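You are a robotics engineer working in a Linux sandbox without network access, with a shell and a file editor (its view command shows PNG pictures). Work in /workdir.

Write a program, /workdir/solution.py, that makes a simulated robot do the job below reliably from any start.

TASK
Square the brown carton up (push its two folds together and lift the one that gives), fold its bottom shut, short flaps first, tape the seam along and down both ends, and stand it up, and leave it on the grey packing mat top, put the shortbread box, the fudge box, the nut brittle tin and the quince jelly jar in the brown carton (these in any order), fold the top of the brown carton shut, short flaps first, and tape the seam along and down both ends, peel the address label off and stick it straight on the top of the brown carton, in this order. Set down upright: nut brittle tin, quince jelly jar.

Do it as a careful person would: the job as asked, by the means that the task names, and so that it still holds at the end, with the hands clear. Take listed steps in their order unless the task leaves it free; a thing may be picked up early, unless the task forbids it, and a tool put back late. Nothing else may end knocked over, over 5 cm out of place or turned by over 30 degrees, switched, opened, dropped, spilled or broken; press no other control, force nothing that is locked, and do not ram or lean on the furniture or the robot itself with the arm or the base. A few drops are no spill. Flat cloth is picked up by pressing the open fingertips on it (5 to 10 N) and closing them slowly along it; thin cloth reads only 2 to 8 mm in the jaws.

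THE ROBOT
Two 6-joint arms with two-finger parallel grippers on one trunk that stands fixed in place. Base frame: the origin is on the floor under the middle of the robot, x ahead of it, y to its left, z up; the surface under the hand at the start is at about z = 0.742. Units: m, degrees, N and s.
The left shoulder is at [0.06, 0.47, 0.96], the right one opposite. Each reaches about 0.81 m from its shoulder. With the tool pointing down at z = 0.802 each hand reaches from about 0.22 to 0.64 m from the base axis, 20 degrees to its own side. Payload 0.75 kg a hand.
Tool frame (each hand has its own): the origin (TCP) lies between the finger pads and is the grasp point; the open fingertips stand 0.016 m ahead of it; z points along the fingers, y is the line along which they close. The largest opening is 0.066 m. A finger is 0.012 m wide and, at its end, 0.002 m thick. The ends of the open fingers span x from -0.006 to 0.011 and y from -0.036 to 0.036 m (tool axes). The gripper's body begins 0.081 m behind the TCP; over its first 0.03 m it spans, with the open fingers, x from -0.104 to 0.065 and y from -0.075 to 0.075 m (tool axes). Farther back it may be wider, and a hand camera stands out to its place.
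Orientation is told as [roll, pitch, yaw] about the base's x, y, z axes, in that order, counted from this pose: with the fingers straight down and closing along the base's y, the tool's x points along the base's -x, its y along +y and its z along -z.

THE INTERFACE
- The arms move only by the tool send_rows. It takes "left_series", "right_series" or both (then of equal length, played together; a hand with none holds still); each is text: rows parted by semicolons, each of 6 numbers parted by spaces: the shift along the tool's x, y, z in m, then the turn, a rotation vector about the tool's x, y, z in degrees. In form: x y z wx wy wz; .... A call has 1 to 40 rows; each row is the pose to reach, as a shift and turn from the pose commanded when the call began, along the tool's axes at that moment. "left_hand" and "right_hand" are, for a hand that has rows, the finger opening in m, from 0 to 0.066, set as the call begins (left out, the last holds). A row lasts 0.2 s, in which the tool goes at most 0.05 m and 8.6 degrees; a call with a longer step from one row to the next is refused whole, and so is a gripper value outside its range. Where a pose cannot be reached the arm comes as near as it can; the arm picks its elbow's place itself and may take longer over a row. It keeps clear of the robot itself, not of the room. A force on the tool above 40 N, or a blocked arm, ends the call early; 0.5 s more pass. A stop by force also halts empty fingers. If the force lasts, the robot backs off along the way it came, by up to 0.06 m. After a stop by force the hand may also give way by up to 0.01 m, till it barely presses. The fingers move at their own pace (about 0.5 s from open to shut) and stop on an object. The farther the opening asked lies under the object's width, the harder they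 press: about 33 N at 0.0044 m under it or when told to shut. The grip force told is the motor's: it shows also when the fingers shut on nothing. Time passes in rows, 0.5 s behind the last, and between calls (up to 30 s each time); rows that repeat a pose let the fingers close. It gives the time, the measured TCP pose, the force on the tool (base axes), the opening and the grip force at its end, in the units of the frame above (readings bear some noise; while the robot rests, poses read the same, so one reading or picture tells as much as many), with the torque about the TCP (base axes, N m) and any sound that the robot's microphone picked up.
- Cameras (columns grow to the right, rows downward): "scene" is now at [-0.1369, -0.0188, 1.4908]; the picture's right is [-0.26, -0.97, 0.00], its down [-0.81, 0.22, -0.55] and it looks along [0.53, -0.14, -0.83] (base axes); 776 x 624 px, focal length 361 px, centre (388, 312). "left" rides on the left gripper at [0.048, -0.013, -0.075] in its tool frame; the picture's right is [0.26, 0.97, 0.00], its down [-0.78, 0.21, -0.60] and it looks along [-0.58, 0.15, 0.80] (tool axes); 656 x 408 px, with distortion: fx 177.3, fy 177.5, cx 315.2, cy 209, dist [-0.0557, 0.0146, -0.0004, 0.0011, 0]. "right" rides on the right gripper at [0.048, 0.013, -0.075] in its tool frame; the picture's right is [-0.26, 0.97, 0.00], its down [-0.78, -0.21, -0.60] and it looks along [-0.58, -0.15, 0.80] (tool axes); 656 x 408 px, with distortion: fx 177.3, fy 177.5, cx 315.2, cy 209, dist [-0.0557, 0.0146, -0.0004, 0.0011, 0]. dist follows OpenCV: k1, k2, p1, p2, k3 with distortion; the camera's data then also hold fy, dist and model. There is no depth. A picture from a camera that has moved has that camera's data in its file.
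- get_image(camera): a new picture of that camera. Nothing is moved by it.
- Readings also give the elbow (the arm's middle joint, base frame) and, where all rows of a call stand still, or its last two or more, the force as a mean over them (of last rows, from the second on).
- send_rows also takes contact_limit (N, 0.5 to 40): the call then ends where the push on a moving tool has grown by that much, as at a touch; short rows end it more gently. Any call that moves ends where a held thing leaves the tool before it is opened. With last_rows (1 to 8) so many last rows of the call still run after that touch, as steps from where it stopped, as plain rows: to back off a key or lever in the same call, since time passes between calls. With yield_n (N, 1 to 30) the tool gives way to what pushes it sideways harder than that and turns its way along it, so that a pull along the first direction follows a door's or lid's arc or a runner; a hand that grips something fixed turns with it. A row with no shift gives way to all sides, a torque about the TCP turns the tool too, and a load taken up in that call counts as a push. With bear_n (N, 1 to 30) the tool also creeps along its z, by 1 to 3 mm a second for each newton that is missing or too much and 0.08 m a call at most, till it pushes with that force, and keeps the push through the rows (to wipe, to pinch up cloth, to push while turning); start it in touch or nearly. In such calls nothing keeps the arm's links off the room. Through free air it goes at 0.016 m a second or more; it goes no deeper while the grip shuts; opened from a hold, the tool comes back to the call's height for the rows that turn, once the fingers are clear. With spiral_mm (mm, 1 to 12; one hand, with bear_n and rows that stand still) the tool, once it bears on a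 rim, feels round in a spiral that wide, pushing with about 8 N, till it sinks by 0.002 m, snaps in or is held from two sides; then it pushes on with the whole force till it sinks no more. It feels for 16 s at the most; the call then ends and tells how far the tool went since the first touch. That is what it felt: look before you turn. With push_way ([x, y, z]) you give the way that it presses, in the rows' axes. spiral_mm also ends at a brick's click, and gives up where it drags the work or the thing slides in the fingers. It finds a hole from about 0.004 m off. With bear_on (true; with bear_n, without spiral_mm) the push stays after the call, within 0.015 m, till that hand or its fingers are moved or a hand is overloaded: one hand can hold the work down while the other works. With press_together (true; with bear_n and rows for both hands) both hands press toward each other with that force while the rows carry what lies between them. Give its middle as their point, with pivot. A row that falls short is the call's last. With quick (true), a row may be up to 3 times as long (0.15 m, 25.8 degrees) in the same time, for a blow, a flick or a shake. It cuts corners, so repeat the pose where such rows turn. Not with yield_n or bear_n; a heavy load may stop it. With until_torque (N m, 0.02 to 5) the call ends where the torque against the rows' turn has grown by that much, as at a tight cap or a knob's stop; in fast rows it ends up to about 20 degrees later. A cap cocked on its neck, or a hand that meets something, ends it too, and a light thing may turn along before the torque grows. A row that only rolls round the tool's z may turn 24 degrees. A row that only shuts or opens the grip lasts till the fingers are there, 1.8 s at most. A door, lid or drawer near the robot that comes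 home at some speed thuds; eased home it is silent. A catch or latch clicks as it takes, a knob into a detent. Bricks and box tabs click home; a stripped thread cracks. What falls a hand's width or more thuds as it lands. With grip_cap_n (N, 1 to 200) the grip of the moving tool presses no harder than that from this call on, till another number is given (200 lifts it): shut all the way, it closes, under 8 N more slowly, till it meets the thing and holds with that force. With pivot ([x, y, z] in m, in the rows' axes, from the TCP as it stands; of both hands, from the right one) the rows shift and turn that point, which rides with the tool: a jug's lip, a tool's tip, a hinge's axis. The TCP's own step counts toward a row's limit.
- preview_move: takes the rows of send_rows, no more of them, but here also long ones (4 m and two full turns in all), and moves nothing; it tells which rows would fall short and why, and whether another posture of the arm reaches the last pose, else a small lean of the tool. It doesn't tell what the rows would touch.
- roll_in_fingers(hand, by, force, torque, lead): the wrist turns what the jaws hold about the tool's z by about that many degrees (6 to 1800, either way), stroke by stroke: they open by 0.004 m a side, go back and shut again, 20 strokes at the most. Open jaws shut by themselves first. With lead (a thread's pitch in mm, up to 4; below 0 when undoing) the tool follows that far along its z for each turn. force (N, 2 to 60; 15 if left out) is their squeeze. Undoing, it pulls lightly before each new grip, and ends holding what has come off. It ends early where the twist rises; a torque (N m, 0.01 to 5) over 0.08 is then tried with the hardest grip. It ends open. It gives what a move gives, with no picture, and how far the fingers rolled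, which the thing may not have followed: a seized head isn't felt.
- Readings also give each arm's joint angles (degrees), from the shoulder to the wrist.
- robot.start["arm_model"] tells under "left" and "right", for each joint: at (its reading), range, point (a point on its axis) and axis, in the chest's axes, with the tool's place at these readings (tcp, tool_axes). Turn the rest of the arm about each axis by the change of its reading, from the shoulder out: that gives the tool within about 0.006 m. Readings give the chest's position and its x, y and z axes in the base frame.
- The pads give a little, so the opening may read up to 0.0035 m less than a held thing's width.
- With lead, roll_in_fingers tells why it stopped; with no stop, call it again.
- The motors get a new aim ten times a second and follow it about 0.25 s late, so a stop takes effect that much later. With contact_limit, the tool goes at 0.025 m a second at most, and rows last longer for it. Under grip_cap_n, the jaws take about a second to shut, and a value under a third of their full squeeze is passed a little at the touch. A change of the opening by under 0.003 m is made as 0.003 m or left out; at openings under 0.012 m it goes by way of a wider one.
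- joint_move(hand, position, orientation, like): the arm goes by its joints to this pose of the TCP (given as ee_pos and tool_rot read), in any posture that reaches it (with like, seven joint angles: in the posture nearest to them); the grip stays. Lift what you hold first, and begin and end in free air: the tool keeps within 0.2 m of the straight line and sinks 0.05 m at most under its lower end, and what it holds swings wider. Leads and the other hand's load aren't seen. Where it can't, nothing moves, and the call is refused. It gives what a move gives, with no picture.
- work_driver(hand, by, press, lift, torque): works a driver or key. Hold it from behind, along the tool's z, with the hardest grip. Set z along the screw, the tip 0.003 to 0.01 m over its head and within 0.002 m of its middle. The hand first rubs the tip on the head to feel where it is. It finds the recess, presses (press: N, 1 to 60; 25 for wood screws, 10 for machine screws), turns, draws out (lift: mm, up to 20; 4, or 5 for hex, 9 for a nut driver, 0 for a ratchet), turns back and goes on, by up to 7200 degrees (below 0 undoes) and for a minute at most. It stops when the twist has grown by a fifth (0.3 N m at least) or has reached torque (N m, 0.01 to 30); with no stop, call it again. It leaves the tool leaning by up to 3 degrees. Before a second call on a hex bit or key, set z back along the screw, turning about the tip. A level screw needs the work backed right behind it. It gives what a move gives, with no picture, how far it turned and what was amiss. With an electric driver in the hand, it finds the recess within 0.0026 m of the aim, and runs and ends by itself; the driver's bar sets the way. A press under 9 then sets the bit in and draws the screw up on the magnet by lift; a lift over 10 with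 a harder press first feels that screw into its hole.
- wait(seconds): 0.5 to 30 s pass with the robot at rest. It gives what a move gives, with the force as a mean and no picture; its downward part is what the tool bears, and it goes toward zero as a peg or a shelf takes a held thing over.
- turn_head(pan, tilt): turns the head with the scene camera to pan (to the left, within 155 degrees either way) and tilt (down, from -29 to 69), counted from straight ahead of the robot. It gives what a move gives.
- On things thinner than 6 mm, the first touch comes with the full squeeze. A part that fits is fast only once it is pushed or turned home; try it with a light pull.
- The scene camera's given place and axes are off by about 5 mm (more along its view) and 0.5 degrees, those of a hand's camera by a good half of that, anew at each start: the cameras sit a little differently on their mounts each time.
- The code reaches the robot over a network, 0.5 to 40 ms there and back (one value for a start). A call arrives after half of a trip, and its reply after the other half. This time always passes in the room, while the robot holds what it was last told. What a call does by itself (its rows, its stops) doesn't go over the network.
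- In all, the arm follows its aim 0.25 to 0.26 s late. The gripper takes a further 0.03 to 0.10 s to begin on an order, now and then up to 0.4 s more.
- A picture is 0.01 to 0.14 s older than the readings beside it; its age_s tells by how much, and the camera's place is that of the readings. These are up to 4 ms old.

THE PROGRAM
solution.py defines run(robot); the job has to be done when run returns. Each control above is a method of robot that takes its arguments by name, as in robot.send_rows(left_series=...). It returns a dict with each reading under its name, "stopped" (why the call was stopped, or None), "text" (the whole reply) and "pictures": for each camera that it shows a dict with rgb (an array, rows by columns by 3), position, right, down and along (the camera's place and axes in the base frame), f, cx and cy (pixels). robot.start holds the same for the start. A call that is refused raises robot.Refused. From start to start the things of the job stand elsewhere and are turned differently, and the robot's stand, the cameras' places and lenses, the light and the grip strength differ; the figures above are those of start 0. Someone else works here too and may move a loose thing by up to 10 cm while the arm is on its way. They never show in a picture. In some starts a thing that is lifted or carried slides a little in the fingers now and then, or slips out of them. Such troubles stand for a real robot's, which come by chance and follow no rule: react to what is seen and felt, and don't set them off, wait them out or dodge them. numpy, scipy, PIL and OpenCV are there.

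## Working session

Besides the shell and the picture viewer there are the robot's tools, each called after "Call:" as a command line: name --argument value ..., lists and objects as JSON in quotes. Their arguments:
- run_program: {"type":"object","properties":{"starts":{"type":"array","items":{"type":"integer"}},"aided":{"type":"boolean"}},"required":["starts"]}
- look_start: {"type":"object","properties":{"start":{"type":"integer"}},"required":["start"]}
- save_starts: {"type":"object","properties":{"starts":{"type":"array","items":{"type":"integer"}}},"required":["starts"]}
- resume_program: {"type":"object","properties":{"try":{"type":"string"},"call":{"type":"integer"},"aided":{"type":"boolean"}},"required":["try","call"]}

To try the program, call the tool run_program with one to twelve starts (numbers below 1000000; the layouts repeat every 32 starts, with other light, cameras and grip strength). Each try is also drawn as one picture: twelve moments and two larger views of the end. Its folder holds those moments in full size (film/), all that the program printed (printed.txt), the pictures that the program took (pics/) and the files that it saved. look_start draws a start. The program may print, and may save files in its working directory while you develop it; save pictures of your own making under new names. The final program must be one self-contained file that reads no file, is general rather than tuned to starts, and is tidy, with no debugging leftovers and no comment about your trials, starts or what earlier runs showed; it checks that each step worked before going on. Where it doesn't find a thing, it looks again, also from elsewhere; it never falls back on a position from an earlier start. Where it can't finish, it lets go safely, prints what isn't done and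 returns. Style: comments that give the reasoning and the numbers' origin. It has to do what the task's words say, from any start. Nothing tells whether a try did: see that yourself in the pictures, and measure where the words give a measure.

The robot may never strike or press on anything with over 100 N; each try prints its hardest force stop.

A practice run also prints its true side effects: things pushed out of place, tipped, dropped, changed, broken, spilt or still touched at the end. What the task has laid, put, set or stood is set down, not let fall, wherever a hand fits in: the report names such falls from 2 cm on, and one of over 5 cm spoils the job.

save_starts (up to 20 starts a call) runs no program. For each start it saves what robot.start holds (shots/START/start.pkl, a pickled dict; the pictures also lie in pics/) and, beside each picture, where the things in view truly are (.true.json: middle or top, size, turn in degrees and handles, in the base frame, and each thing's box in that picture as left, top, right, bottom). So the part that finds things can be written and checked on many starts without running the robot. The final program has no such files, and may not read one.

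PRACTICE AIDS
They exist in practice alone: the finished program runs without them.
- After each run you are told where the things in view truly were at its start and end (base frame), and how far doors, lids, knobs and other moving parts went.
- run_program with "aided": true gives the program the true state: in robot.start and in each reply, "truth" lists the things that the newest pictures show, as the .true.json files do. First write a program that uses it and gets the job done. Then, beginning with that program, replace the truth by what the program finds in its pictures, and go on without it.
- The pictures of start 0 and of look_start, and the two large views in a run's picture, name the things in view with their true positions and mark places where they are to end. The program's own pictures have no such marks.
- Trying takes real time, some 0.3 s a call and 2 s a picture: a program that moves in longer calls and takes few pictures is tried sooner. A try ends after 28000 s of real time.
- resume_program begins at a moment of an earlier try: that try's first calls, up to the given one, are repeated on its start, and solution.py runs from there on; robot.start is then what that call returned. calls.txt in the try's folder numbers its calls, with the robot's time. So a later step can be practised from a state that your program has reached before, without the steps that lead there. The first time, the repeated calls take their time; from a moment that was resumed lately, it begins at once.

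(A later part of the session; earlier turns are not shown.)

```bash
cd /workdir; cat dev/carton.py dev/dbg.py dev/fake.py mk lg
```

```text
# ---------------------------------------------------------------- the carton

LONG, SHORT, FLAP, BOARD, SLOT = 0.22, 0.15, 0.075, 0.004, 0.002
HINGE = (0.051, 0.047)  # long and short flaps hinge this far from the walls' middle


CUBE = np.array(list(product((-1, 1), repeat=3)))


def vertices(middles, axes, halves):
    """The eight corners of each of some blocks."""
    return middles[:, None] + (CUBE * halves[:, None]) @ axes.transpose(0, 2, 1)


class Carton:
    """Where the carton is and how it is folded.

    Its x runs along a long wall and its z toward the end that is being worked on. Walls 0 to 3
    go round z, the long ones first and third; `skew` is the angle inside corner 0. Flap angles
    (0 straight, 90 shut) are listed for the +z end, then for the other end.
    """

    def __init__(self, centre, R, skew=90.0, flaps=np.zeros(8)):
        self.centre, self.R, self.skew, self.flaps = vec(*centre), R, skew, vec(*flaps)

    def but(self, **changes):
        return Carton(**{**vars(self), **changes})

    @property
    def yaw(self):
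        return heading(self.R[:, 0])

    def corner(self, i):
        along, across = ((-1, -1), (1, -1), (1, 1), (-1, 1))[i % 4]
        return self.centre + self.R @ (along * LONG * EX + across * SHORT * flat(self.skew)) / 2

    def wall(self, i):
        """Middle of the wall's inner face, its direction and its outward normal."""
        a, b = self.corner(i), self.corner(i + 1)
        return (a + b) / 2, unit(b - a), np.cross(unit(b - a), self.R[:, 2])

    def flap(self, i, angle=None):
        """Middle of the hinge, the way from there to the free edge, and the outer face's normal."""
        middle, _, out = self.wall(i)
        end = self.R[:, 2] * (1 if i < 4 else -1)
        angle = self.flaps[i] if angle is None else angle
        return (middle + end * HINGE[i % 2] + out * BOARD / 2,
                end * cos(angle) - out * sin(angle), out * cos(angle) + end * sin(angle))

    def boards(self):
        """Middles, axes and half sizes of the four walls and the eight flaps."""
        along = np.array([EX, flat(self.skew), -EX, -flat(self.skew)] * 3)
        out = along[:, [1, 0, 2]] * (1, -1, 0)
        end = np.repeat([EZ, EZ, -EZ], 4, axis=0)
        angle = np.radians(np.r_[np.zeros(4), self.flaps])[:, None]
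        way, normal = end * np.cos(angle) - out * np.sin(angle), out * np.cos(angle) + end * np.sin(angle)
        length, hinge = np.tile((LONG, SHORT), 6), np.tile(HINGE, 6)
        middles = (out * BOARD - np.roll(along * length[:, None], -1, axis=0)) / 2
        middles[4:] += (end * hinge[:, None] + way * FLAP / 2)[4:]
        halves = np.column_stack([length / 2, hinge, np.full(12, BOARD / 2)])
        halves[4:, 0] -= SLOT
        halves[4:, 1] = FLAP / 2
        return self.centre + middles @ self.R.T, self.R @ np.stack([along, way, normal], axis=2), halves

    def lowest(self):
        return vertices(*self.boards())[..., 2].min()

    def grounded(self):
        return self.but(centre=self.centre + (MAT - self.lowest()) * EZ)

    def folded(self, angle, *which):
        return self.but(flaps=[angle if i in which else now for i, now in enumerate(self.flaps)])

    def __call__(self, points):
        """The carton as an obstacle."""
        return np.min([outside(*(np.abs((points - middle) @ axes) - half).T)
                       for middle, axes, half in zip(*self.boards())], axis=0)


def lying(x, y, yaw, skew):
    """The carton on a long wall, x along `yaw` and its z to the right of that."""
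    return Carton((x, y, MAT + BOARD + SHORT * sin(skew) / 2), rz(yaw) @ rx(90), skew)


def on_end(x, y, yaw, skew=90.0, legs=FLAP):
    """The carton with its z up, standing on its lower flaps' edges or (legs=0) on a shut end."""
    return Carton((x, y, MAT + max(legs, BOARD / 2) + HINGE[0]), rz(yaw), skew, [0] * 4 + [0 if legs else 90] * 4)


import time, pickle, os
np.set_printoptions(precision=4, suppress=True, linewidth=200)
_log = open('log.txt', 'w', buffering=1)
def log(*a): print(*[(np.round(x, 4) if isinstance(x, (np.ndarray, float)) else x) for x in a], file=_log)
def why(hand, poses, obstacles, q):
    poses = [p[:2] for p in poses]
    poses = poses[:1] + [pose for a, b in zip(poses, poses[1:]) for pose in between(a, b, steps_between(a, b, 0.05, 12))]; L = []
    for k, pose in enumerate(poses):
        n = solve_joints(hand, *pose, q)
        if n is None: L.append((0, 'reach', k)); continue
        m = np.minimum(n - JOINT_LOW, JOINT_HIGH - n); L += [(m.min(), 'q%d' % (m.argmin() + 1), k), (35 - np.abs(n - q).max(), 'step', k)]; q = n
        for j, o in enumerate((table, *obstacles)):
            d = o(outline(*pose)); L += [(1000 * d.min(), 'obst%d pt%s' % (j, GRIPPER[d.argmin()].round(2)), k), (1000 * (o((pose[0] - pose[1][:, 2] * 0.2)[None])[0] - 0.06), 'wrist obst%d' % j, k)]
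    v = min(L); return '<- %s at %d/%d' % (v[1], v[2], len(poses))
def note(*a):
    if a[0] == 'choose': log(a[1][0], a[2], 'room %.0f' % a[3][0], a[3][1], None if a[3][2] is None else a[3][2].round().astype(int), why(a[1], a[4](*a[3][1]), a[5], a[3][2]) if a[3][2] is not None and a[3][0] < 8 else '')
    elif a[0] == 'glide': print(a[1][2], end=' ', file=_log)
    else: log(*a)
TRUTH = {}; FAKE = bool(os.environ.get('FAKE'))
class Spy:
    def __init__(s, r): s.r = r; s.start = r.start; s.Refused = r.Refused; s.n = 0; s.note(r.start); s.last = r.start; s.body = None; s.file = open('state.pkl', 'wb'); s.kept = None
    def note(s, rep):
        t = rep.get('truth') or []
        if isinstance(t, dict): t = t['things']
        for x in t: TRUTH[x['name']] = dict(x, n=s.n)
        TRUTH['n'] = s.n
    def save(s): pass
    def __getattr__(s, name):
        def f(**k):
            s.save(); rep = getattr(s.r, name)(**k); s.n += 1; s.note(rep); s.last = rep if 'left_ee_pos' in rep else s.last
            if rep.get('stopped'): log('STOP', s.n, rep['stopped'][:110])
            for l in rep['text'].split('\n'):
                if l and l != 'taken' and 'joints allow' not in l and 'stops so far' not in l and not l.startswith('stopped in') and not l.startswith(('time_s', 'left_', 'right_', 'chest', 'head pan')): log('TEXT', s.n, l[:160])
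            return rep
        return f
def snap(b, name, cam='scene'):
    p = b.picture(cam); cv2.imwrite(name + '.png', p['rgb'][:, :, ::-1]); pickle.dump((p, dict(TRUTH), {k: v for k, v in b.now.items() if k != 'pictures'}), open(name + '.pkl', 'wb')); return p
SIDES = ('front', 'right', 'back', 'left'); LAST = [None]
def true_box(T=None):
    """carton frame: x A->B, y front->back, z toward the BOTTOM end"""
    T = T or TRUTH; n = T['n']; pts = []; skew = LAST[0].skew if LAST[0] else 2.0; flaps = LAST[0].flaps.copy() if LAST[0] else np.zeros(8)
    fresh = {k: x for k, x in T.items() if k != 'n' and x['n'] == n}
    for i, s in enumerate(SIDES):
        x = fresh.get('brown carton %s wall' % s)
        if x: skew = 180 - x['now'] if s == 'back' else x['now']
    m = Carton((0, 0, 0), np.eye(3), skew)
    for i, s in enumerate(SIDES):
        x = fresh.get('brown carton %s wall' % s if i else 'brown carton')
        if x: pts.append((m.wall(i)[0] + 0.002 * m.wall(i)[2], x['centre']))
        for j, e in ((i, 'bottom'), (i + 4, 'top')):
            x = fresh.get('brown carton %s %s flap' % (s, e))
            if x:
                flaps[j] = x['now']; h, d, _ = m.flap(j, x['now']); pts += [(h, x['pivot']), (h + d * 0.0375, x['centre']), (h + m.wall(i)[1] * (0.1 if j > 3 else -0.1), vec(*x['pivot']) + 0.1 * vec(*x['axis']))]
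    if len(pts) < 3: return LAST[0]
    a, c = (np.array(v, float) for v in zip(*pts)); R = Rotation.align_vectors(c - c.mean(0), a - a.mean(0))[0].as_matrix()
    LAST[0] = Carton(c.mean(0) - R @ a.mean(0), R, skew, flaps); return LAST[0]
def flipped(c):
    return Carton(c.centre, c.R @ rx(180), 180 - c.skew, c.flaps[[6, 5, 4, 7, 2, 1, 0, 3]])
def half_turned(c):
    return Carton(c.centre, c.R @ rz(180), c.skew, c.flaps[[2, 3, 0, 1, 6, 7, 4, 5]])
def like(c, prior):
    return max((c, flipped(c), half_turned(c), half_turned(flipped(c))), key=lambda k: np.trace(k.R.T @ prior.R))
def true_carton(b, prior):
    if FAKE: return prior
    b.picture('scene'); return like(true_box(), prior)
SHOW = []
def show(b, tag=''):
    o = []; n = TRUTH['n']; c = None if FAKE else true_box()
    if c: o.append('c%s yaw%.0f zt%.0f sk%.0f f%s' % (c.centre.round(3), c.yaw, math.degrees(math.acos(np.clip(c.R[2, 2], -1, 1))), c.skew, ','.join('%.0f' % v for v in c.flaps + 0.01)))
    for k in SHOW:
        x = TRUTH.get(k)
        if x and x['n'] == n: o.append('%s%s y%.0f t%s' % (k[-3:], x.get('centre', x.get('top')), x['yaw'], x.get('tilt')))
    L = b.now
    log('#%d' % n, tag, ' '.join(o), '| ' + ' '.join('%s e%s F%s w%.0f' % (h[0], np.round(b.lag(h) * 1000).astype(int), np.round(L[h + '_wrist_force']).astype(int), 1000 * b.opening(h)) for h in HANDS))
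def start_no():
    return int(os.environ.get('FAKE') or os.getcwd().split('start')[-1].split('_')[0])
import glob, copy
def freeze(v):
    if isinstance(v, Carton): return ('Carton', vars(v))
    if isinstance(v, dict): return {k: freeze(x) for k, x in v.items() if not callable(x) or isinstance(x, Carton)}
    return v
def thaw(v):
    if isinstance(v, tuple) and len(v) == 2 and isinstance(v[0], str) and v[0] == 'Carton': return Carton(**v[1])
    if isinstance(v, dict): return {k: thaw(x) for k, x in v.items()}
    return v
def mark(b, name):
    """a resume point: resume at the call number that is logged"""
    b.wait(0.5); log('MARK', name, 'call', OFFSET[0] + b.robot.n)
    pickle.dump(dict(t=b.now['time_s'], p=b.now['left_ee_pos'] + b.now['right_ee_pos'], n=OFFSET[0] + b.robot.n, name=name, last=freeze(LAST[0]), arms={h: vars(b.arm[h]) for h in HANDS}, mem=freeze(b.mem)), open('mark_%s.pkl' % name, 'wb'))
OFFSET = [0]
def setup(robot, head=True, offset=0):
    robot = Spy(robot); b = Body(robot); b.mem = {}; OFFSET[0] = offset
    if head:
        FAKE or true_box(); robot.turn_head(pan=-5, tilt=50)
        for h in HANDS: b.jump(h, *b.pose(h))
        return b
    for f in sorted(glob.glob('/workdir/runs/*/mark_*.pkl'))[::-1]:
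        m = pickle.load(open(f, 'rb'))
        if (os.environ.get('MARK') and f.endswith(os.environ['MARK'] + '.pkl')) or (abs(m['t'] - b.now['time_s']) < 0.3 and np.abs(vec(*m['p']) - vec(*b.now['left_ee_pos'], *b.now['right_ee_pos'])).max() < 0.001):
            for h in HANDS:
                vars(b.arm[h]).update(m['arms'][h])
                if FAKE: robot.r.cmd[h] = b.arm[h].command; robot.r.q[h] = b.arm[h].q
            b.mem = thaw(m['mem']); OFFSET[0] = m['n']; LAST[0] = thaw(m['last']); log('resumed', f); break
    if FAKE: b.wait(1)
    b.picture('scene')
    return b

def true_posts(m):
    return [post(*TRUTH[k]['centre'][:2], r, z) for k, r, z in (('nut brittle tin', 0.027, 0.802), ('quince jelly jar', 0.026, 0.80), ('fudge box', 0.04, 0.777), ('shortbread box', 0.05, 0.78)) if k in TRUTH] + [post(m[0] + 0.05, m[1] - 0.29, 0.055, 0.80)]

def true_gun(b, prior, name=None):
    if FAKE: return prior
    snap(b, name) if name else b.picture('scene')
    g = TRUTH['red tape gun']
    if g['n'] != TRUTH['n']: log('gun STALE'); return prior
    c, h = vec(*g['centre']), vec(*g['handles'][0])
    def res(w):
        R = turn(w) @ prior[1]
        return np.r_[1000 * (R @ vec(0.0938, 0.0169, 0) - (c - h)), wrap(heading(R[:, 0]) - g['yaw']) * math.hypot(*R[:2, 0]), math.degrees(math.acos(np.clip(R[2, 2], -1, 1))) - g['tilt'], 0.05 * w]
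    R = turn(least_squares(res, np.zeros(3)).x) @ prior[1]
    return c + R @ vec(0.0305, 0.009, 0), R
"""dry run: python3 dev/fake.py START  (ideal arms, static world, table stops the fingertips)"""
import sys, os, json, pickle, runpy, glob, traceback
sys.path.insert(0, '/workdir/dev')
from base import *
N = int(sys.argv[1]); os.environ['FAKE'] = str(N); os.makedirs('/workdir/tmp/fake', exist_ok=True); os.chdir('/workdir/tmp/fake')
S = pickle.load(open(f'/workdir/shots/{N % 32}/start.pkl', 'rb'))
things = {}
for f in glob.glob(f'/workdir/shots/{N % 32}/pics/*.true.json'):
    for t in json.load(open(f))['things']: things[t['name']] = t
m = things['grey packing mat top']['top']
things.setdefault('red tape gun', dict(name='red tape gun', centre=[m[0] + 0.019, m[1] - 0.303, 0.769], yaw=5.0, tilt=0, handles=[[m[0] - 0.073, m[1] - 0.328, 0.769]]))
class Fake:
    class Refused(Exception): pass
    def __init__(s):
        s.start = dict(S, truth=list(things.values())); s.t = 0; s.n = 0
        s.cmd = {h: (vec(*S[h + '_ee_pos']), from_rpy(S[h + '_tool_rot'])) for h in HANDS}
        s.q = {h: np.delete(S[h + '_joint angles'], 2) for h in HANDS}; s.w = {h: 0.066 for h in HANDS}; s.way = {h: np.zeros(6) for h in HANDS}
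    def reply(s):
        r = dict(S, stopped=None, text='', time_s=s.t, truth=list(things.values())); s.n += 1
        for h in HANDS:
            q = s.q[h] + joint_lag(h, s.q[h], s.way[h]); p, R = links(h, q)[2:]
            low = min((p + R @ vec(0.002, y, 0.016))[2] for y in (-s.w[h] / 2 - .002, s.w[h] / 2 + .002)); p = p + EZ * max(0, 0.743 - low)
            r.update({h + '_ee_pos': list(p), h + '_tool_rot': list(to_rpy(R)), h + '_opening': s.w[h], h + '_joint angles': list(np.insert(q, 2, 0))})
        return r
    def send_rows(s, **k):
        for h in HANDS:
            if h + '_series' in k:
                p0, R0 = s.cmd[h]; rows = k[h + '_series'].split(';'); s.w[h] = k.get(h + '_hand', s.w[h])
                for row in rows:
                    v = vec(*map(float, row.split())); s.cmd[h] = (p0 + R0 @ v[:3], R0 @ turn(v[3:])); q = solve_joints(h, *s.cmd[h], s.q[h])
                    if np.abs(q - s.q[h]).max() > 25: print('FAST JOINT', s.n, h, s.q[h].round(), q.round())
                    s.way[h] = np.clip(s.way[h] + (q - s.q[h]) / 0.15, -1, 1); s.q[h] = q
        s.t += 0.2 * len(rows) + 0.5; return s.reply()
    def joint_move(s, hand, position, orientation, like):
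        s.cmd[hand] = (vec(*position), from_rpy(orientation)); s.q[hand] = solve_joints(hand, *s.cmd[hand], np.delete(like, 2)); s.t += 2; s.way[hand] *= 0; return s.reply()
    def get_image(s, camera): return dict(S, text='', stopped=None, truth=list(things.values()))
    def turn_head(s, **k): return s.reply()
    def wait(s, seconds): s.t += seconds; return s.reply()
F = Fake()
try: runpy.run_path('/workdir/solution.py')['run'](F); print('fake', N, 'ok: calls', F.n, 'time %.0f' % F.t)
except Exception: print('fake', N, 'calls', F.n, ''.join(l for l in traceback.format_exc().splitlines(True) if 'solution.py' not in l and '^^' not in l)[-900:])
#!/bin/bash
cd /workdir; f=""; for x in "$@"; do f="$f dev/$x.py"; done; cat dev/base.py dev/carton.py dev/dbg.py $f > solution.py; python3 -m py_compile solution.py
#!/bin/bash
# print the logs of the newest run (all its starts)
cd /workdir; n=$(ls runs | tail -1 | cut -d_ -f1); for r in runs/${n}_*; do echo "== $r"; tail -${1:-60} $r/log.txt | sed -E 's/([^0-9])0\./\1./g; s/\[ +/[/g; s/ +\]/]/g; s/ +/ /g' | cut -c1-${2:-190}; done
```

```bash
cd /workdir; cat dev/job1.py
```

```text
# ---------------------------------------------------------------- putting the carton up

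PARK = {"left": (vec(0.30, 0.33, 1.08), aim(-30, 10)), "right": (vec(0.30, -0.42, 1.08), aim(10, 10))}


def raised(pose, by):
    return pose[0] + by * EZ, pose[1]


def backed(pose, by):
    return pose[0] - by * pose[1][:, 2], pose[1]


def park(b, *hands):
    for hand in hands:
        b.jump(hand, *PARK[hand], like=solve_joints(hand, *PARK[hand]))


def feel_mat(b, hand, point, R, tip):
    """The height at which this fingertip reads when it is on the mat beside `point`."""
    b.move(hand, put((*point[:2], MAT + 0.02), R, tip))
    b.move(hand, put((*point[:2], MAT + 0.004), R, tip), step=0.006)
    if not b.press(hand, -EZ, 0.03):
        raise Stuck("the %s hand does not find the mat" % hand)
    return b.where(hand, tip)[2]


def drag_flat(b, carton, target, obstacles):
    """Slide the flat carton to `target` under two fingertips: they hold better on it than it does on the mat."""
    plan = {}
    for hand, along in (("left", -0.13), ("right", 0.12)):
        def drag_the_carton(tilt, near):
            spots = [pose.centre + pose.R @ vec(along, 0.004, near) for pose in (carton, target)]
            R = aim(heading(spots[0] - SHOULDER[hand]), tilt)
            start, end = (put(spot, R, fingertip()) for spot in spots)
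            return [raised(start, 0.12), raised(start, 0.015), raised(start, -0.012), raised(end, -0.012), raised(end, 0.1)]
        option, q = choose(hand, drag_the_carton, product((15, 30, 42), (0.03, 0.08, -0.03)), obstacles)
        plan[hand] = drag_the_carton(*option)
        b.jump(hand, *plan[hand][0], like=q)
    b.move_both([{hand: plan[hand][1] for hand in HANDS}], {hand: 0.0 for hand in HANDS})
    for hand in HANDS:
        if not b.press(hand, -EZ, 0.04, 0.006):
            raise Stuck("the %s hand does not find the flat carton" % hand)
    show(b, 'pressed')
    b.move_both([{hand: (b.goal(hand)[0] + plan[hand][3][0] - plan[hand][2][0], None) for hand in HANDS}], step=0.008)
    show(b, 'dragged')
    b.move_both([{hand: plan[hand][4] for hand in HANDS}])
    return target


def open_flat(b, carton, obstacles):
    along, near = carton.R[:, 0], carton.R[:, 2]
    ahead = heading(-near)
    ledge = carton.corner(0) + PIN_AT * along + (HINGE[0] + FLAP) * near

    def pin_the_ledge(turned, tilt):
        R = edgewise(ahead + turned, tilt, -1)
        return [put(ledge + 0.02 * near + 0.1 * EZ, R, lower_tip(R, 0))] + [
            put(ledge + d * near - 0.015 * EZ, R, lower_tip(R, 0)) for d in (0.02, -0.012)]

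    pin, q = choose("left", pin_the_ledge, product((0, -10, -20), (41, 38, 35)), obstacles, 6)
    above, (_, RL), _ = pin_the_ledge(*pin)
    left_tip = lower_tip(RL, 0)

    def on_the_wall(angle, turned, floor=MAT, out=0.0):
        azimuth, tilt = ahead + turned + min(angle, 60) / 3, 45 + 0.6 * min(angle, 50)
        slope = max(angle, math.degrees(math.atan2(cos(tilt), sin(tilt) * sin(azimuth - ahead))))
        point = carton.corner(1) + 0.03 * near + along * (SHORT * cos(angle) - 0.025 * cos(slope) + BOARD * sin(angle) + out)
        point[2] = floor + max(0.003, SHORT * sin(angle) - 0.025 * sin(slope))
        R = edgewise(azimuth, tilt, 1)
        return put(point, R, lower_tip(R, 0.06))

    def lift_the_fold(turned):
        start = on_the_wall(0, turned, out=0.04)
        return [raised(start, 0.12), start] + [on_the_wall(angle, turned) for angle in range(0, 111, 10)]

    (turned,), q_right = choose("right", lift_the_fold, product((50, 40, 60)), obstacles, 4)
    b.jump("right", *lift_the_fold(turned)[0], like=q_right)
    b.jump("left", *above, like=q)
    b.move_both([{}], {"left": 0.0, "right": 0.06})
    p, RR = on_the_wall(0, turned, out=0.04)
    floor = feel_mat(b, "right", p + RR @ lower_tip(RR, 0.06), RR, lower_tip(RR, 0.06))
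    b.move("right", on_the_wall(0, turned, floor + 0.003, 0.04))
    mat = feel_mat(b, "left", ledge + 0.02 * near, RL, left_tip)
    height = 0.0075
    for attempt in range(4):
        b.move("left", put((*(ledge + 0.03 * near)[:2], mat + height), RL, left_tip), step=0.01)
        b.glide("left", -0.042 * near)
        log('mat', mat, floor, 'hover', b.where('left', left_tip)[2] - mat); show(b, 'nudged')
        b.move("left", put((*(ledge - 0.015 * near)[:2], mat - 0.01), RL, left_tip), step=0.005)
        level = b.where('left', left_tip)[2] - mat
        log('ledge', level); show(b, 'pin')
        if FAKE or 0.0015 < level < 0.006: break
        height += 0.002 if level < 0.0015 else -0.002
        b.shift("left", 0.035 * EZ)
        b.shift("left", 0.04 * near)
        carton = look(b, carton); along, near = carton.R[:, 0], carton.R[:, 2]
        ledge = carton.corner(0) + PIN_AT * along + (HINGE[0] + FLAP) * near
    carton = look(b, carton)
    along, near = carton.R[:, 0], carton.R[:, 2]
    b.move("right", on_the_wall(0, turned, floor + 0.001, 0.04))
    b.move("right", on_the_wall(0, turned, floor + 0.001, 0.008), step=0.005); show(b, 'under')
    b.move("right", *[on_the_wall(angle, turned, floor) for angle in (10, 20, 30)], step=0.006); show(b, 'th30')
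    if not FAKE and true_box().skew < 10: raise Stuck('no open')
    b.move("right", *[on_the_wall(angle, turned, floor) for angle in range(40, 111, 10)], step=0.012); show(b, 'th110')
    b.wait(5)
    b.move("right", *[on_the_wall(angle, turned, floor) for angle in range(100, 39, -10)], step=0.02)
    b.move_both([{"right": backed(b.goal("right"), 0.05), "left": raised(backed(b.goal("left"), 0.05), 0.01)}])
    b.move_both([{hand: raised(b.goal(hand), 0.12) for hand in HANDS}]); show(b, 'free')
    park(b, "left")
    return carton.but(skew=42.0, centre=carton.corner(0) + carton.R @ (LONG * EX + SHORT * flat(42)) / 2)


def turning(start, end, gap=0.008):
    """Poses of the carton from one rest to another, just clear of the mat in between."""
    poses = []
    for p, R in between((start.centre, start.R), (end.centre, end.R), 9):
        carton = end.but(centre=p, R=R)
        poses.append(carton.but(centre=p + (MAT + gap - carton.lowest()) * EZ))
    return poses


def flap_grip(carton, i, swing, side, offset, bend=0.0):
    """Jaws on flap i, bent outward by `bend`; the fingers cross its edge `swing` off square."""
    hinge, way, normal = carton.flap(i, carton.flaps[i] - bend)
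    edge = carton.wall(i)[1]
    return hinge + way * (FLAP - 0.02) + edge * offset, tool(edge * sin(swing) - way * cos(swing), normal, edge * side)


def carry_by_flap(b, carton, flaps, target, obstacles, offset=0.0, hand="right"):
    def carry_the_carton(i, swing, side):
        # The carton's weight bends the flap by 5 degrees.
        start, end = (flap_grip(pose, i, swing, side, offset) for pose in (carton, target))
        return ([raised(backed(start, 0.06), 0.04), backed(start, 0.06), start]
                + [flap_grip(pose, i, swing, side, offset, 5) for pose in turning(carton, target)]
                + [end, backed(end, 0.07)])

    options = [(i, swing, side) for swing, side, i in product((0, 15, -15, 25, -25, 35, -35), (1, -1), flaps)
               if carton(outline(*flap_grip(carton, i, swing, side, offset))).min() > 0.008]
    option, q = choose(hand, carry_the_carton, options, obstacles, 10)
    route = carry_the_carton(*option)
    b.jump(hand, *route[0], like=q)
    b.move(hand, *route[1:3], jaws=0.05); show(b, 'astride')
    b.grip(hand, 0.0); show(b, 'grip')
    b.move(hand, *route[3:-2], step=0.02, swing=4); show(b, 'over')
    b.move(hand, route[-2], step=0.005); show(b, 'down')
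    b.grip(hand, 0.04); show(b, 'let go')
    b.move(hand, route[-1]); show(b, 'away')
    return target


def push_folds(b, carton, hold):
    """Push the two sharp corners of the standing carton together, to the creases' stop at 135 degrees."""
    def at_corner(hand, skew, tilt, out=0.0):
        share = np.clip((skew - carton.skew) / (135 - carton.skew), 0, 1)
        shape = carton.but(skew=skew)
        i = 0 if hand == "left" else 2
        inward = shape.yaw + skew / 2 + 90 * i
        point = shape.corner(i) + flat(inward) * ((0.026 * cos(skew / 2) - BOARD) / sin(skew / 2) - out) + 0.02 * EZ
        return put(point, aim(inward - 12 * share, tilt), fingertip())

    skews = np.linspace(carton.skew, 138, 10)
    tilts = {}
    for hand in HANDS:
        def push_a_fold(tilt):
            start = at_corner(hand, carton.skew, tilt, 0.06)
            return [raised(start, 0.15), start] + [at_corner(hand, skew, tilt) for skew in skews]
        (tilts[hand],), q = choose(hand, push_a_fold, product((60, 50, 70, 40)))
        b.jump(hand, *push_a_fold(tilts[hand])[0], like=q)

    def both(skew, out=0.0):
        return {hand: at_corner(hand, skew, tilts[hand], out) for hand in HANDS}

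    b.move_both([both(carton.skew, 0.06)], {hand: 0.05 for hand in HANDS}); show(b, 'beside')
    b.move_both([both(skew) for skew in skews[:5]], step=0.008); show(b, 'mid')
    b.move_both([both(skew) for skew in skews[5:]], step=0.008); show(b, 'over')
    b.wait(hold); show(b, 'held')
    b.move_both([both(skew) for skew in skews[::-1]], step=0.012); show(b, 'eased')
    b.move_both([{hand: raised(b.goal(hand), 0.15) for hand in HANDS}]); show(b, 'free')
    return carton.but(skew=90.0)


def side_of(carton, flaps, hand):
    """Which of these flaps faces this hand's side."""
    return max(flaps, key=lambda i: carton.wall(i)[2] @ (EY if hand == "left" else -EY))


def on_flap(carton, i, angle, R, tip, out=0.0):
    """A fingertip on flap i at this angle; it slides toward the hinge so as not to go deep."""
    hinge, way, normal = carton.flap(i, angle)
    return put(hinge + way * np.interp(angle, (0, 90, 135), (0.055, 0.055, 0.04)) + normal * (0.005 + out), R, tip)


def fold_short_flaps(b, carton, hold, over=140):
    angles = np.linspace(0, over, 11)
    plan, obstacles = {}, [carton.folded(135, 1, 3)]
    for hand in HANDS:
        i = side_of(carton, (1, 3), hand)

        def fold_a_short_flap(last, roll):
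            def at(angle, out=0.0):
                R = aim(heading(-carton.wall(i)[2]), np.interp(angle, (0, 40, 120), (55, 55, last)), roll)
                return on_flap(carton, i, angle, R, fingertip(), out)
            return [raised(at(0, 0.04), 0.04), at(0, 0.03)] + [at(angle) for angle in angles] + [backed(at(over), 0.09)]
        option, q = choose(hand, fold_a_short_flap, ((30, 180),), obstacles, 8)
        plan[hand] = fold_a_short_flap(*option)
        obstacles = obstacles + [other_hand(*plan[hand][-2:])]
        b.jump(hand, *plan[hand][0], like=q)
    route = [dict(zip(HANDS, poses)) for poses in zip(plan["left"], plan["right"])]
    b.move_both(route[1:2], {hand: 0.055 for hand in HANDS}); show(b, 'beside')
    b.follow(route[2:-1] + route[-2:-1] * 2, step=0.008)
    snap(b, 'over')
    b.wait(hold); show(b, 'held')
    b.relax(*HANDS)
    b.move_both(route[-1:], step=0.02); show(b, 'free')
    return carton.folded(90, 1, 3)


def fold_long_flaps(b, carton, hold=3):
    """Both hands fold a long flap each, face to face so that the carton stays put. They spring half back."""
    shut = carton.folded(90, 0, 1, 2, 3)
    plan, obstacles = {}, [shut]
    for hand in HANDS:
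        i = side_of(carton, (0, 2), hand)

        def fold_a_long_flap(turned, tilt, roll):
            R = aim(heading(-carton.wall(i)[2]) + turned, tilt, roll)
            poses = [on_flap(carton, i, angle, R, fingertip()) for angle in np.linspace(0, 90, 7)]
            beside = on_flap(carton, i, 0, R, fingertip(), 0.025)
            return [raised(beside, 0.05), beside] + poses + [raised(backed(poses[-1], 0.07), 0.04)]
        option, q = choose(hand, fold_a_long_flap, product((0, 20, -20, 40, -40), (55, 45), (180, 0)), obstacles, 18)
        plan[hand] = fold_a_long_flap(*option)
        obstacles = obstacles + [other_hand(*plan[hand][-2:])]
        b.jump(hand, *plan[hand][0], like=q)
    route = [dict(zip(HANDS, poses)) for poses in zip(plan["left"], plan["right"])]
    b.move_both(route[1:2], {hand: 0.0 for hand in HANDS}); show(b, 'beside')
    b.follow(route[2:-1] + route[-2:-1], step=0.008)
    b.wait(hold); show(b, 'held')
    b.relax(*HANDS)
    b.move_both(route[-1:], step=0.02); show(b, 'free')
    return carton.folded(55, 0, 2)


def lid(carton):
    """The middle of the shut end's outside, and the way along its seam toward the robot."""
    return carton.centre + (HINGE[0] + BOARD / 2) * EZ, carton.R[:, 0] * -np.sign(carton.R[0, 0])


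def hold_shut(b, carton, at, high=0.05, give=0.003):
    """The left hand presses both long flaps down, a finger either side of the seam."""
    top, seam = lid(carton)

    def hold_both_flaps(turned, tilt, roll):
        R = aim(heading(seam) + 180 - turned, tilt, roll)
        return [put(top + at * seam + z * EZ, R, fingertip()) for z in (high + 0.04, *np.linspace(high, -give, 5))]

    option, q = choose("left", hold_both_flaps, product((35, 45), (50, 42, 35), (180, 0)), [carton.folded(90, 0, 1, 2, 3)], 8)
    route = hold_both_flaps(*option)
    b.jump("left", *route[0], like=q)
    b.move("left", route[1], jaws=0.066)
    b.settle("left"); show(b, 'above')
    b.follow([{"left": pose} for pose in route[2:] + route[-1:]], step=0.008)


def crease(b, hand, carton, i, hold=3):
    """Squeeze a half-folded short flap against the inside of its wall, so that it springs back to level."""
    hinge, along, out = carton.flap(i)[0], *carton.wall(i)[1:]

    def crease_a_flap(lean, side):
        R = tool(along * side * sin(lean) - EZ * cos(lean), out, along * side)
        point = hinge - 0.008 * out + along * side * (0.015 + 0.001 * lean)
        return [put(point + height * EZ, R, fingertip()) for height in (0.1, 0.045, 0.02, 0, -0.015, -0.03, -0.03)]

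    option, q = choose(hand, crease_a_flap, product((10, 20, 28), (1, -1)), [carton.folded(150, 1, 3)], 8)
    route = crease_a_flap(*option)
    b.jump(hand, *route[0], like=q)
    b.move(hand, route[1], jaws=0.06); show(b, 'above')
    b.follow([{hand: pose} for pose in route[2:]], 0.02, step=0.008)
    for w in (0.04, 0.03, 0.02, 0.012, 0.0):
        b.grip(hand, w); show(b, 'w'); log(b.now[hand + '_finger_force'])
    b.wait(hold)
    b.relax(hand)
    b.grip(hand, 0.05); show(b, 'open')
    b.move(hand, route[0]); show(b, 'free')
```

```bash
cd /workdir; cat dev/job2.py dev/job3.py dev/e11.py dev/e15.py dev/e17.py dev/e18.py dev/e19.py
```

```text
# ---------------------------------------------------------------- the tape gun
# The gun's frame: origin in the roll's middle, x toward the roller, z along the roll's axle.

ROLLER, ROLLER_RADIUS = vec(0.110, -0.058, 0), 0.0125
GUN_GRIP = vec(-0.088, -0.027, -0.006)


GUN_HOLD = (GUN_GRIP, aim(0, -17, 180))  # the tool in the gun's frame


def gun_pose(roller, travel, rake):
    """The gun with its roller's middle at `roller` and its handle raised by `rake` from the way of travel."""
    x, y = -travel * cos(rake) - EZ * sin(rake), EZ * cos(rake) - travel * sin(rake)
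    return put(roller, np.column_stack([x, y, np.cross(x, y)]), ROLLER)


def grip_handle(b, roll, yaw, reverse):
    p, R = roll + rz(yaw) @ GUN_GRIP, aim(yaw, 0, reverse)
    b.jump("right", p + 0.12 * EZ, R, like=solve_joints("right", p, R))
    b.move("right", (p + 0.06 * EZ, R), jaws=0.045)
    b.settle("right")
    b.move("right", (p, R), step=0.015)
    b.grip("right", 0.0); show(b, 'grip')


def turn_gun(b, roll, yaw, to):
    grip_handle(b, roll, yaw, 0)
    b.move("right", *[(roll + rz(a) @ GUN_GRIP, aim(a, 0)) for a in np.linspace(yaw, to, 5)], step=0.01)
    b.grip("right", 0.045)
    b.shift("right", 0.1 * EZ); show(b, 'turned')


def take_gun(b, roll, yaw):
    to = heading(roll + rz(yaw) @ GUN_GRIP - SHOULDER["right"]) + 24
    if to > yaw:
        turn_gun(b, roll, yaw, to)
        yaw = to
    grip_handle(b, roll, yaw, 180)
    b.move("right", *[(b.goal("right")[0] + (0.2 * sin(a) * EZ + 0.1 * (1 - cos(a)) * flat(yaw)), None) for a in range(15, 91, 15)], step=0.02)
    b.shift("right", 0.08 * EZ); show(b, 'up')
    for q in ((-25, 10, 70, 0, 90, 80), (-25, 10, 85, 0, 40, 0), (-25, 10, 90, 0, -15, 0), (-25, 10, 90, 0, -85, 0), (-10, 10, 90, 0, -35, 0)):
        b.by_joints("right", vec(*q))


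def lay_gun(b, roll, yaw):
    for q in ((-15, 10, 90, 0, -15, 0), (-25, 10, 85, 0, 40, 0), (-25, 10, 70, 0, 90, 80)):
        b.by_joints("right", vec(*q))
    p, R = roll + rz(yaw) @ GUN_GRIP, aim(yaw, 0, 180)
    route = [(p + 0.2 * sin(a) * EZ + 0.1 * (1 - cos(a)) * flat(yaw), R) for a in range(75, -1, -15)]
    b.jump("right", route[0][0] + 0.06 * EZ, R, like=solve_joints("right", p, R)); show(b, 'hanging')
    b.move("right", *route, step=0.015); show(b, 'down')
    b.grip("right", 0.045)
    b.shift("right", 0.1 * EZ); show(b, 'laid')


# ---------------------------------------------------------------- turning the carton over

def tumble(b, carton, spot, yaws, obstacles):
    """Clamp the long walls between two fingertips and roll the carton a quarter turn away from the robot."""
    across = carton.wall(side_of(carton, (0, 2), "left"))[2]
    near = np.cross(EZ, across)
    weight = carton.centre - 0.011 * carton.R[:, 2]  # the open flaps draw the centre of mass their way

    def landed(yaw):
        end = carton.but(centre=(*spot, 0), R=rz(yaw + 90 - heading(across)) @ turn(90 * across) @ carton.R)
        return end.but(centre=end.centre + (MAT - end.lowest()) * EZ)

    def plan(hand, end):
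        out = across if hand == "left" else -across

        def roll_the_carton(lean, phase, roll):
            side = EZ * cos(phase) + near * sin(phase)
            R = tool(-out * cos(lean) - side * sin(lean), np.cross(out, side), out) @ rz(roll)
            beside, on = (relative((carton.centre, carton.R), put(weight + out * (SHORT / 2 + BOARD + gap), R, fingertip()))
                          for gap in (0.025, -0.014))
            way = [(pose.centre, pose.R) for pose in (carton, *turning(carton, end, 0.012), end)]
            return ([raised(backed(placed(way[0], beside), 0.03), 0.08), placed(way[0], beside)] + [placed(frame, on) for frame in way]
                    + [placed(way[-1], beside), raised(backed(placed(way[-1], beside), 0.03), 0.1)])

        option, q = choose(hand, roll_the_carton, product((35, 45, 25), (65, 80, 50), (90, -90, 0, 180)), obstacles)
        return roll_the_carton(*option), q

    for yaw in yaws:
        try:
            plans = {hand: plan(hand, landed(yaw)) for hand in HANDS}
            break
        except Stuck:
            if yaw == yaws[-1]:
                raise
    for hand, (route, q) in plans.items():
        b.jump(hand, *route[0], like=q)
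    route = [dict(zip(HANDS, poses)) for poses in zip(plans["left"][0], plans["right"][0])]
    b.move_both(route[1:2], {hand: 0.0 for hand in HANDS})
    b.settle(*HANDS); show(b, 'beside')
    b.move_both(route[2:3], step=0.006); show(b, 'clamped')
    b.move_both(route[3:7], step=0.012, swing=4); show(b, 'half')
    b.move_both(route[7:-3], step=0.012, swing=4); show(b, 'over')
    b.move_both(route[-3:-2], step=0.004); show(b, 'down')
    b.move_both(route[-2:-1], step=0.008)
    b.move_both(route[-1:]); show(b, 'free')
    return landed(yaw)


def spread(b, carton, flaps, obstacles, to=-105):
    """Bend two facing flaps outward, both at once so that the light carton does not tip."""
    plan = {}
    for hand in HANDS:
        i = side_of(carton, flaps, hand)

        def spread_a_flap(tilt, turned, roll):
            R = aim(heading(carton.flap(i)[0] - SHOULDER[hand]) + turned, tilt, roll)

            def at(angle, gap=0.0):
                hinge, way, normal = carton.flap(i, angle)
                return put(hinge + way * 0.055 - normal * (0.005 + gap), R, fingertip())
            return ([raised(at(0, 0.02), 0.07), at(0, 0.02)] + [at(angle) for angle in np.linspace(0, to, 8)]
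                    + [at(angle, 0.012) for angle in (-80, -55)] + [raised(at(-55), 0.1)])
        others = [other_hand(*plan["left"][1:3])] if plan else []
        option, q = choose(hand, spread_a_flap, product((15, 25, 35), (0, 40, -40), (0, 180, 90, -90)), [carton.folded(to, *flaps), *obstacles, *others])
        plan[hand] = spread_a_flap(*option)
        b.jump(hand, *plan[hand][0], like=q)
    route = [dict(zip(HANDS, poses)) for poses in zip(plan["left"], plan["right"])]
    b.move_both(route[1:2], {hand: 0.0 for hand in HANDS})
    b.settle(*HANDS); show(b, 'inside')
    b.follow(route[2:-3] + route[-4:-3], step=0.008)
    b.relax(*HANDS)
    b.move_both(route[-3:], step=0.015); show(b, 'free')
    return carton.folded(0.6 * to, *flaps)


look = true_carton
PIN_AT = 0.11
def run(robot):
    b = setup(robot); m = TRUTH['grey packing mat top']['top']
    park(b, *HANDS)
    if not FAKE: b.picture('scene')
    posts = [(*TRUTH[k]['centre'][:2], 0.04, 0.80) for k in ('nut brittle tin', 'fudge box')] + [(m[0] + 0.05, m[1] - 0.29, 0.055, 0.80)]
    try:
        c = lying(m[0], m[1], -90, 2)
        if FAKE:
            i = TRUTH['brown carton inside']; c = lying(*(vec(*i['top']) + rz(i['yaw']) @ vec(0.075, 0.045, 0))[:2], i['yaw'], 2)
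        c = look(b, c); show(b, 'flat')
        c = drag_flat(b, c, lying(0.50, m[1] + 0.0, -100 if m[1] > -0.2 else -112, 2), posts); park(b, *HANDS); c = look(b, c); show(b, 'A')
        c = look(b, open_flat(b, c, posts)); show(b, 'B')
        c = carry_by_flap(b, c, 2, on_end(0.42, min(m[1] + 0.02, -0.08), -100, 50), posts, 0.03); park(b, 'right'); c = look(b, c); show(b, 'C')
        c = push_folds(b, c, 5); park(b, *HANDS); c = look(b, c); show(b, 'D')
        c = fold_short_flaps(b, c, 3); park(b, *HANDS); c = look(b, c); show(b, 'E'); snap(b, 'E')
    except Stuck as e: log('STUCK', e)


look = true_carton
def run(robot):
    b = setup(robot, False, 167); m = (0.46, -0.16); posts = true_posts(m)
    park(b, *HANDS)
    try:
        c = look(b, on_end(0.428, -0.145, -26, 87).folded(100, 1, 3)); show(b, 'F')
        c = fold_long_flaps(b, c); park(b, *HANDS); snap(b, 'G'); c = look(b, c); show(b, 'G'); b.mem['c'] = c; mark(b, 'G')
        g = TRUTH['red tape gun']; take_gun(b, vec(*g['centre']) + rz(g['yaw']) @ vec(0.0305, 0.009, 0), g['yaw']); mark(b, 'gun')
        hold_shut(b, c, 0.06); snap(b, 'held'); snap(b, 'held_l', 'left')
        c = look(b, c); top, t = lid(c); hold = [GUN_HOLD]
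        def at(s, z, rake): return placed(gun_pose(top + s * t + z * EZ, t, rake), hold[0])
        def measure(name=None):
            tool_now = b.pose('right'); g = true_gun(b, placed(tool_now, relative(hold[0], (np.zeros(3), np.eye(3)))), name); hold[0] = relative(g, tool_now)
            r = g[0] + g[1] @ ROLLER - top; show(b, 'roller s%.4f side%.4f z%.4f rake %.0f' % (r @ t, r @ np.cross(EZ, t), r[2], math.degrees(math.atan2(-g[1][2, 0], -g[1][:, 0] @ t))))
        e = 0.114 + ROLLER_RADIUS
        def tape(): return [at(-e - 0.04, 0.04, 100), at(-e - 0.02, -0.05, 105), at(-e, -0.05, 105), at(-e, 0, 105), at(-0.114, 0.012, 85), at(-0.08, 0.012, 60), at(0.114, 0.012, 40), at(e, 0, 25), at(e, -0.05, 25)]
        _, q = choose('right', tape, [()], [c.folded(90, 0, 1, 2, 3)])
        b.jump('right', *tape()[0], like=q); b.move('right', tape()[0]); b.settle('right'); measure()
        b.move('right', tape()[1]); b.settle('right'); measure(); b.move('right', tape()[1]); b.settle('right'); measure('t0')
        b.mem.update(c=c, hold=hold[0]); mark(b, 'ready')
        for k, w in enumerate([(-e - 0.004, -0.05, 105), (-e + 0.008, -0.05, 105), (-e + 0.015, -0.05, 105)] + [(-e + 0.015, z, 105) for z in (-0.04, -0.03, -0.02, -0.01)] + [(-e + 0.012, 0, 105), (-0.112, 0.003, 100), (-0.10, 0.002, 95), (-0.085, 0.002, 90), (-0.07, 0.002, 85), (-0.055, 0.002, 80), (-0.04, 0.002, 75), (-0.02, 0.002, 75)]):
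            b.move('right', at(*w), step=0.006, swing=3); measure('u%d' % k if k in (2, 8, 11, 14) else None)
        b.mem.update(c=c, hold=hold[0]); mark(b, 'mid')
    except Stuck as e: log('STUCK', e)


look = true_carton
def run(robot):
    b = setup(robot, False); c = b.mem['c']; hold = [b.mem['hold']]; top, t = lid(c); e = 0.114 + ROLLER_RADIUS; left = np.cross(t, EZ)
    V = 0 if FAKE else int(os.getcwd().split('/')[-1][:3]) % 2; D, LEAN = ((0.0, 5), (0.012, 0))[V]; log('variant', D, LEAN)
    def at(s, z, rake, n=0):
        p, R = gun_pose(top + s * t + z * EZ, t, rake)
        # lean: the roller's plate end lifts off the surface whose normal is n degrees from up toward t
        way = t * cos(n) - EZ * sin(n); normal = EZ * cos(n) + t * sin(n); k = np.sign(np.cross(way, -R[:, 2]) @ normal)
        return placed(put(top + s * t + z * EZ, turn(k * LEAN * way) @ R, ROLLER), hold[0])
    def measure(name=None):
        tool_now = b.pose('right'); g = true_gun(b, placed(tool_now, relative(hold[0], (np.zeros(3), np.eye(3)))), name); hold[0] = relative(g, tool_now)
        r = g[0] + g[1] @ ROLLER - top; log('#%d s%.3f y%.3f z%.4f rake %.0f lean %.1f skew %.1f' % (b.robot.n, r @ t, r @ left, r[2], math.degrees(math.atan2(-g[1][2, 0], -g[1][:, 0] @ t)), math.degrees(g[1][2, 2]), math.degrees(g[1][:, 2] @ t)), (1000 * b.lag('right')).round(), b.force('right').round(), '' if FAKE else true_box().centre.round(3))
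    def go(*ws):
        for w in ws: b.move('right', at(*w), step=0.006, swing=3); measure()
    try:
        b.shift('left', -0.008 * EZ)
        go((-e - 0.01, -0.055, 118, -90), *[(-e + 0.018 + D, z, 118, -90) for z in (-0.055, -0.035, -0.01)], (-e + 0.012, 0.008, 112, -60), (-0.112, 0.016, 75, -20))
        go(*[(s, 0.002 - D, 62) for s in (-0.108, -0.08, -0.055, -0.03)])
        b.relax('left'); b.move('left', raised(b.goal('left'), 0.03), step=0.01); b.shift('left', 0.09 * left + 0.03 * EZ)
        go((0.0, 0.002 - D, 55), (0.035, 0.002 - D, 48), (0.07, 0.002 - D, 40), (0.10, 0.002 - D, 35))
        R = aim(heading(t) + 180 - 60, 55, 180); route = [put(top + y * left + z * EZ, R, fingertip()) for y, z in ((0.09, 0.05), (0.055, 0.02), (0.055, -0.022))]
        b.move('left', *route[:2], jaws=0.0); b.move('left', route[2], step=0.005); show(b, 'pressed')
        go((0.112, 0.002 - D, 30), (e - 0.008, -0.003, 22, 45), *[(e - 0.02 - D, z, 20, 90) for z in (-0.012, -0.035, -0.06)])
        b.move('right', at(e + 0.01, -0.055, 30), at(e + 0.04, 0.0, 45), at(e + 0.05, 0.07, 45)); b.shift('right', -0.12 * left)
        snap(b, 'off')
    except Stuck as e: log('STUCK', e)


look = true_carton
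def run(robot):
    b = setup(robot, False, 341); m = (0.46, -0.16); posts = true_posts(m)
    if not FAKE: b.shift('right', vec(-0.06, -0.06, 0.06))
    park(b, *HANDS)
    try:
        c = look(b, on_end(0.424, -0.152, -33, 89).folded(90, 0, 1, 2, 3)); show(b, 'H')
        c = tumble(b, c, (0.44, -0.12), (-20, -10, 0), posts); park(b, *HANDS); snap(b, 'I1'); c = look(b, c); show(b, 'I1'); b.mem['c'] = c; mark(b, 'I1')
        c = tumble(b, c, (0.44, -0.12), (-20, -10, 0), posts); park(b, *HANDS); snap(b, 'I2'); c = look(b, flipped(c)); show(b, 'I2'); b.mem['c'] = c; mark(b, 'I2')
        c = spread(b, c, (1, 3), posts); park(b, *HANDS); snap(b, 'J1'); c = look(b, c); show(b, 'J1')
        c = spread(b, c, (0, 2), posts); park(b, *HANDS); snap(b, 'J2'); c = look(b, c); show(b, 'J2'); b.mem['c'] = c; mark(b, 'J')
    except Stuck as e: log('STUCK', e)


def run(robot):
    b = setup(robot); m = vec(*TRUTH['grey packing mat top']['top'])
    park(b, *HANDS); snap(b, 'scene')
    rng = np.random.default_rng(1); CAM = {'left': vec(-0.58, 0.15, 0.80), 'right': vec(-0.58, -0.15, 0.80)}
    for hand in HANDS:
        b.grip(hand, 0.066); poses = []
        while len(poses) < 22:
            p = vec(rng.uniform(0.28, 0.55), m[1] + rng.uniform(-0.25, 0.35), rng.uniform(0.90, 1.05))
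            R = aim(heading(p - SHOULDER[hand]) + rng.uniform(-70, 70), rng.uniform(0, 75), rng.uniform(-180, 180))
            cam = p + R @ vec(0.048, 0, -0.075)
            if unit(m - cam) @ (R @ CAM[hand]) < cos(35): continue
            room, q = rate_route(hand, [(p, R)], [lambda P: P[:, 2] - 0.86, lambda P: m[0] + 0.22 - P[:, 0]])
            if room > 8 and abs(q[4]) > 12: poses.append((p, R, q))
        k = 0
        while poses:
            p, R, q = poses.pop(int(np.argmin([np.abs(x[2] - b.arm[hand].q).max() for x in poses])))
            try: b.jump(hand, p, R, like=q)
            except Stuck as e: log(e); continue
            b.wait(0.5); snap(b, '%s%02d' % (hand, k), hand)
            if k % 4 == 0: snap(b, 's_%s%02d' % (hand, k))
            k += 1
        park(b, hand)
```

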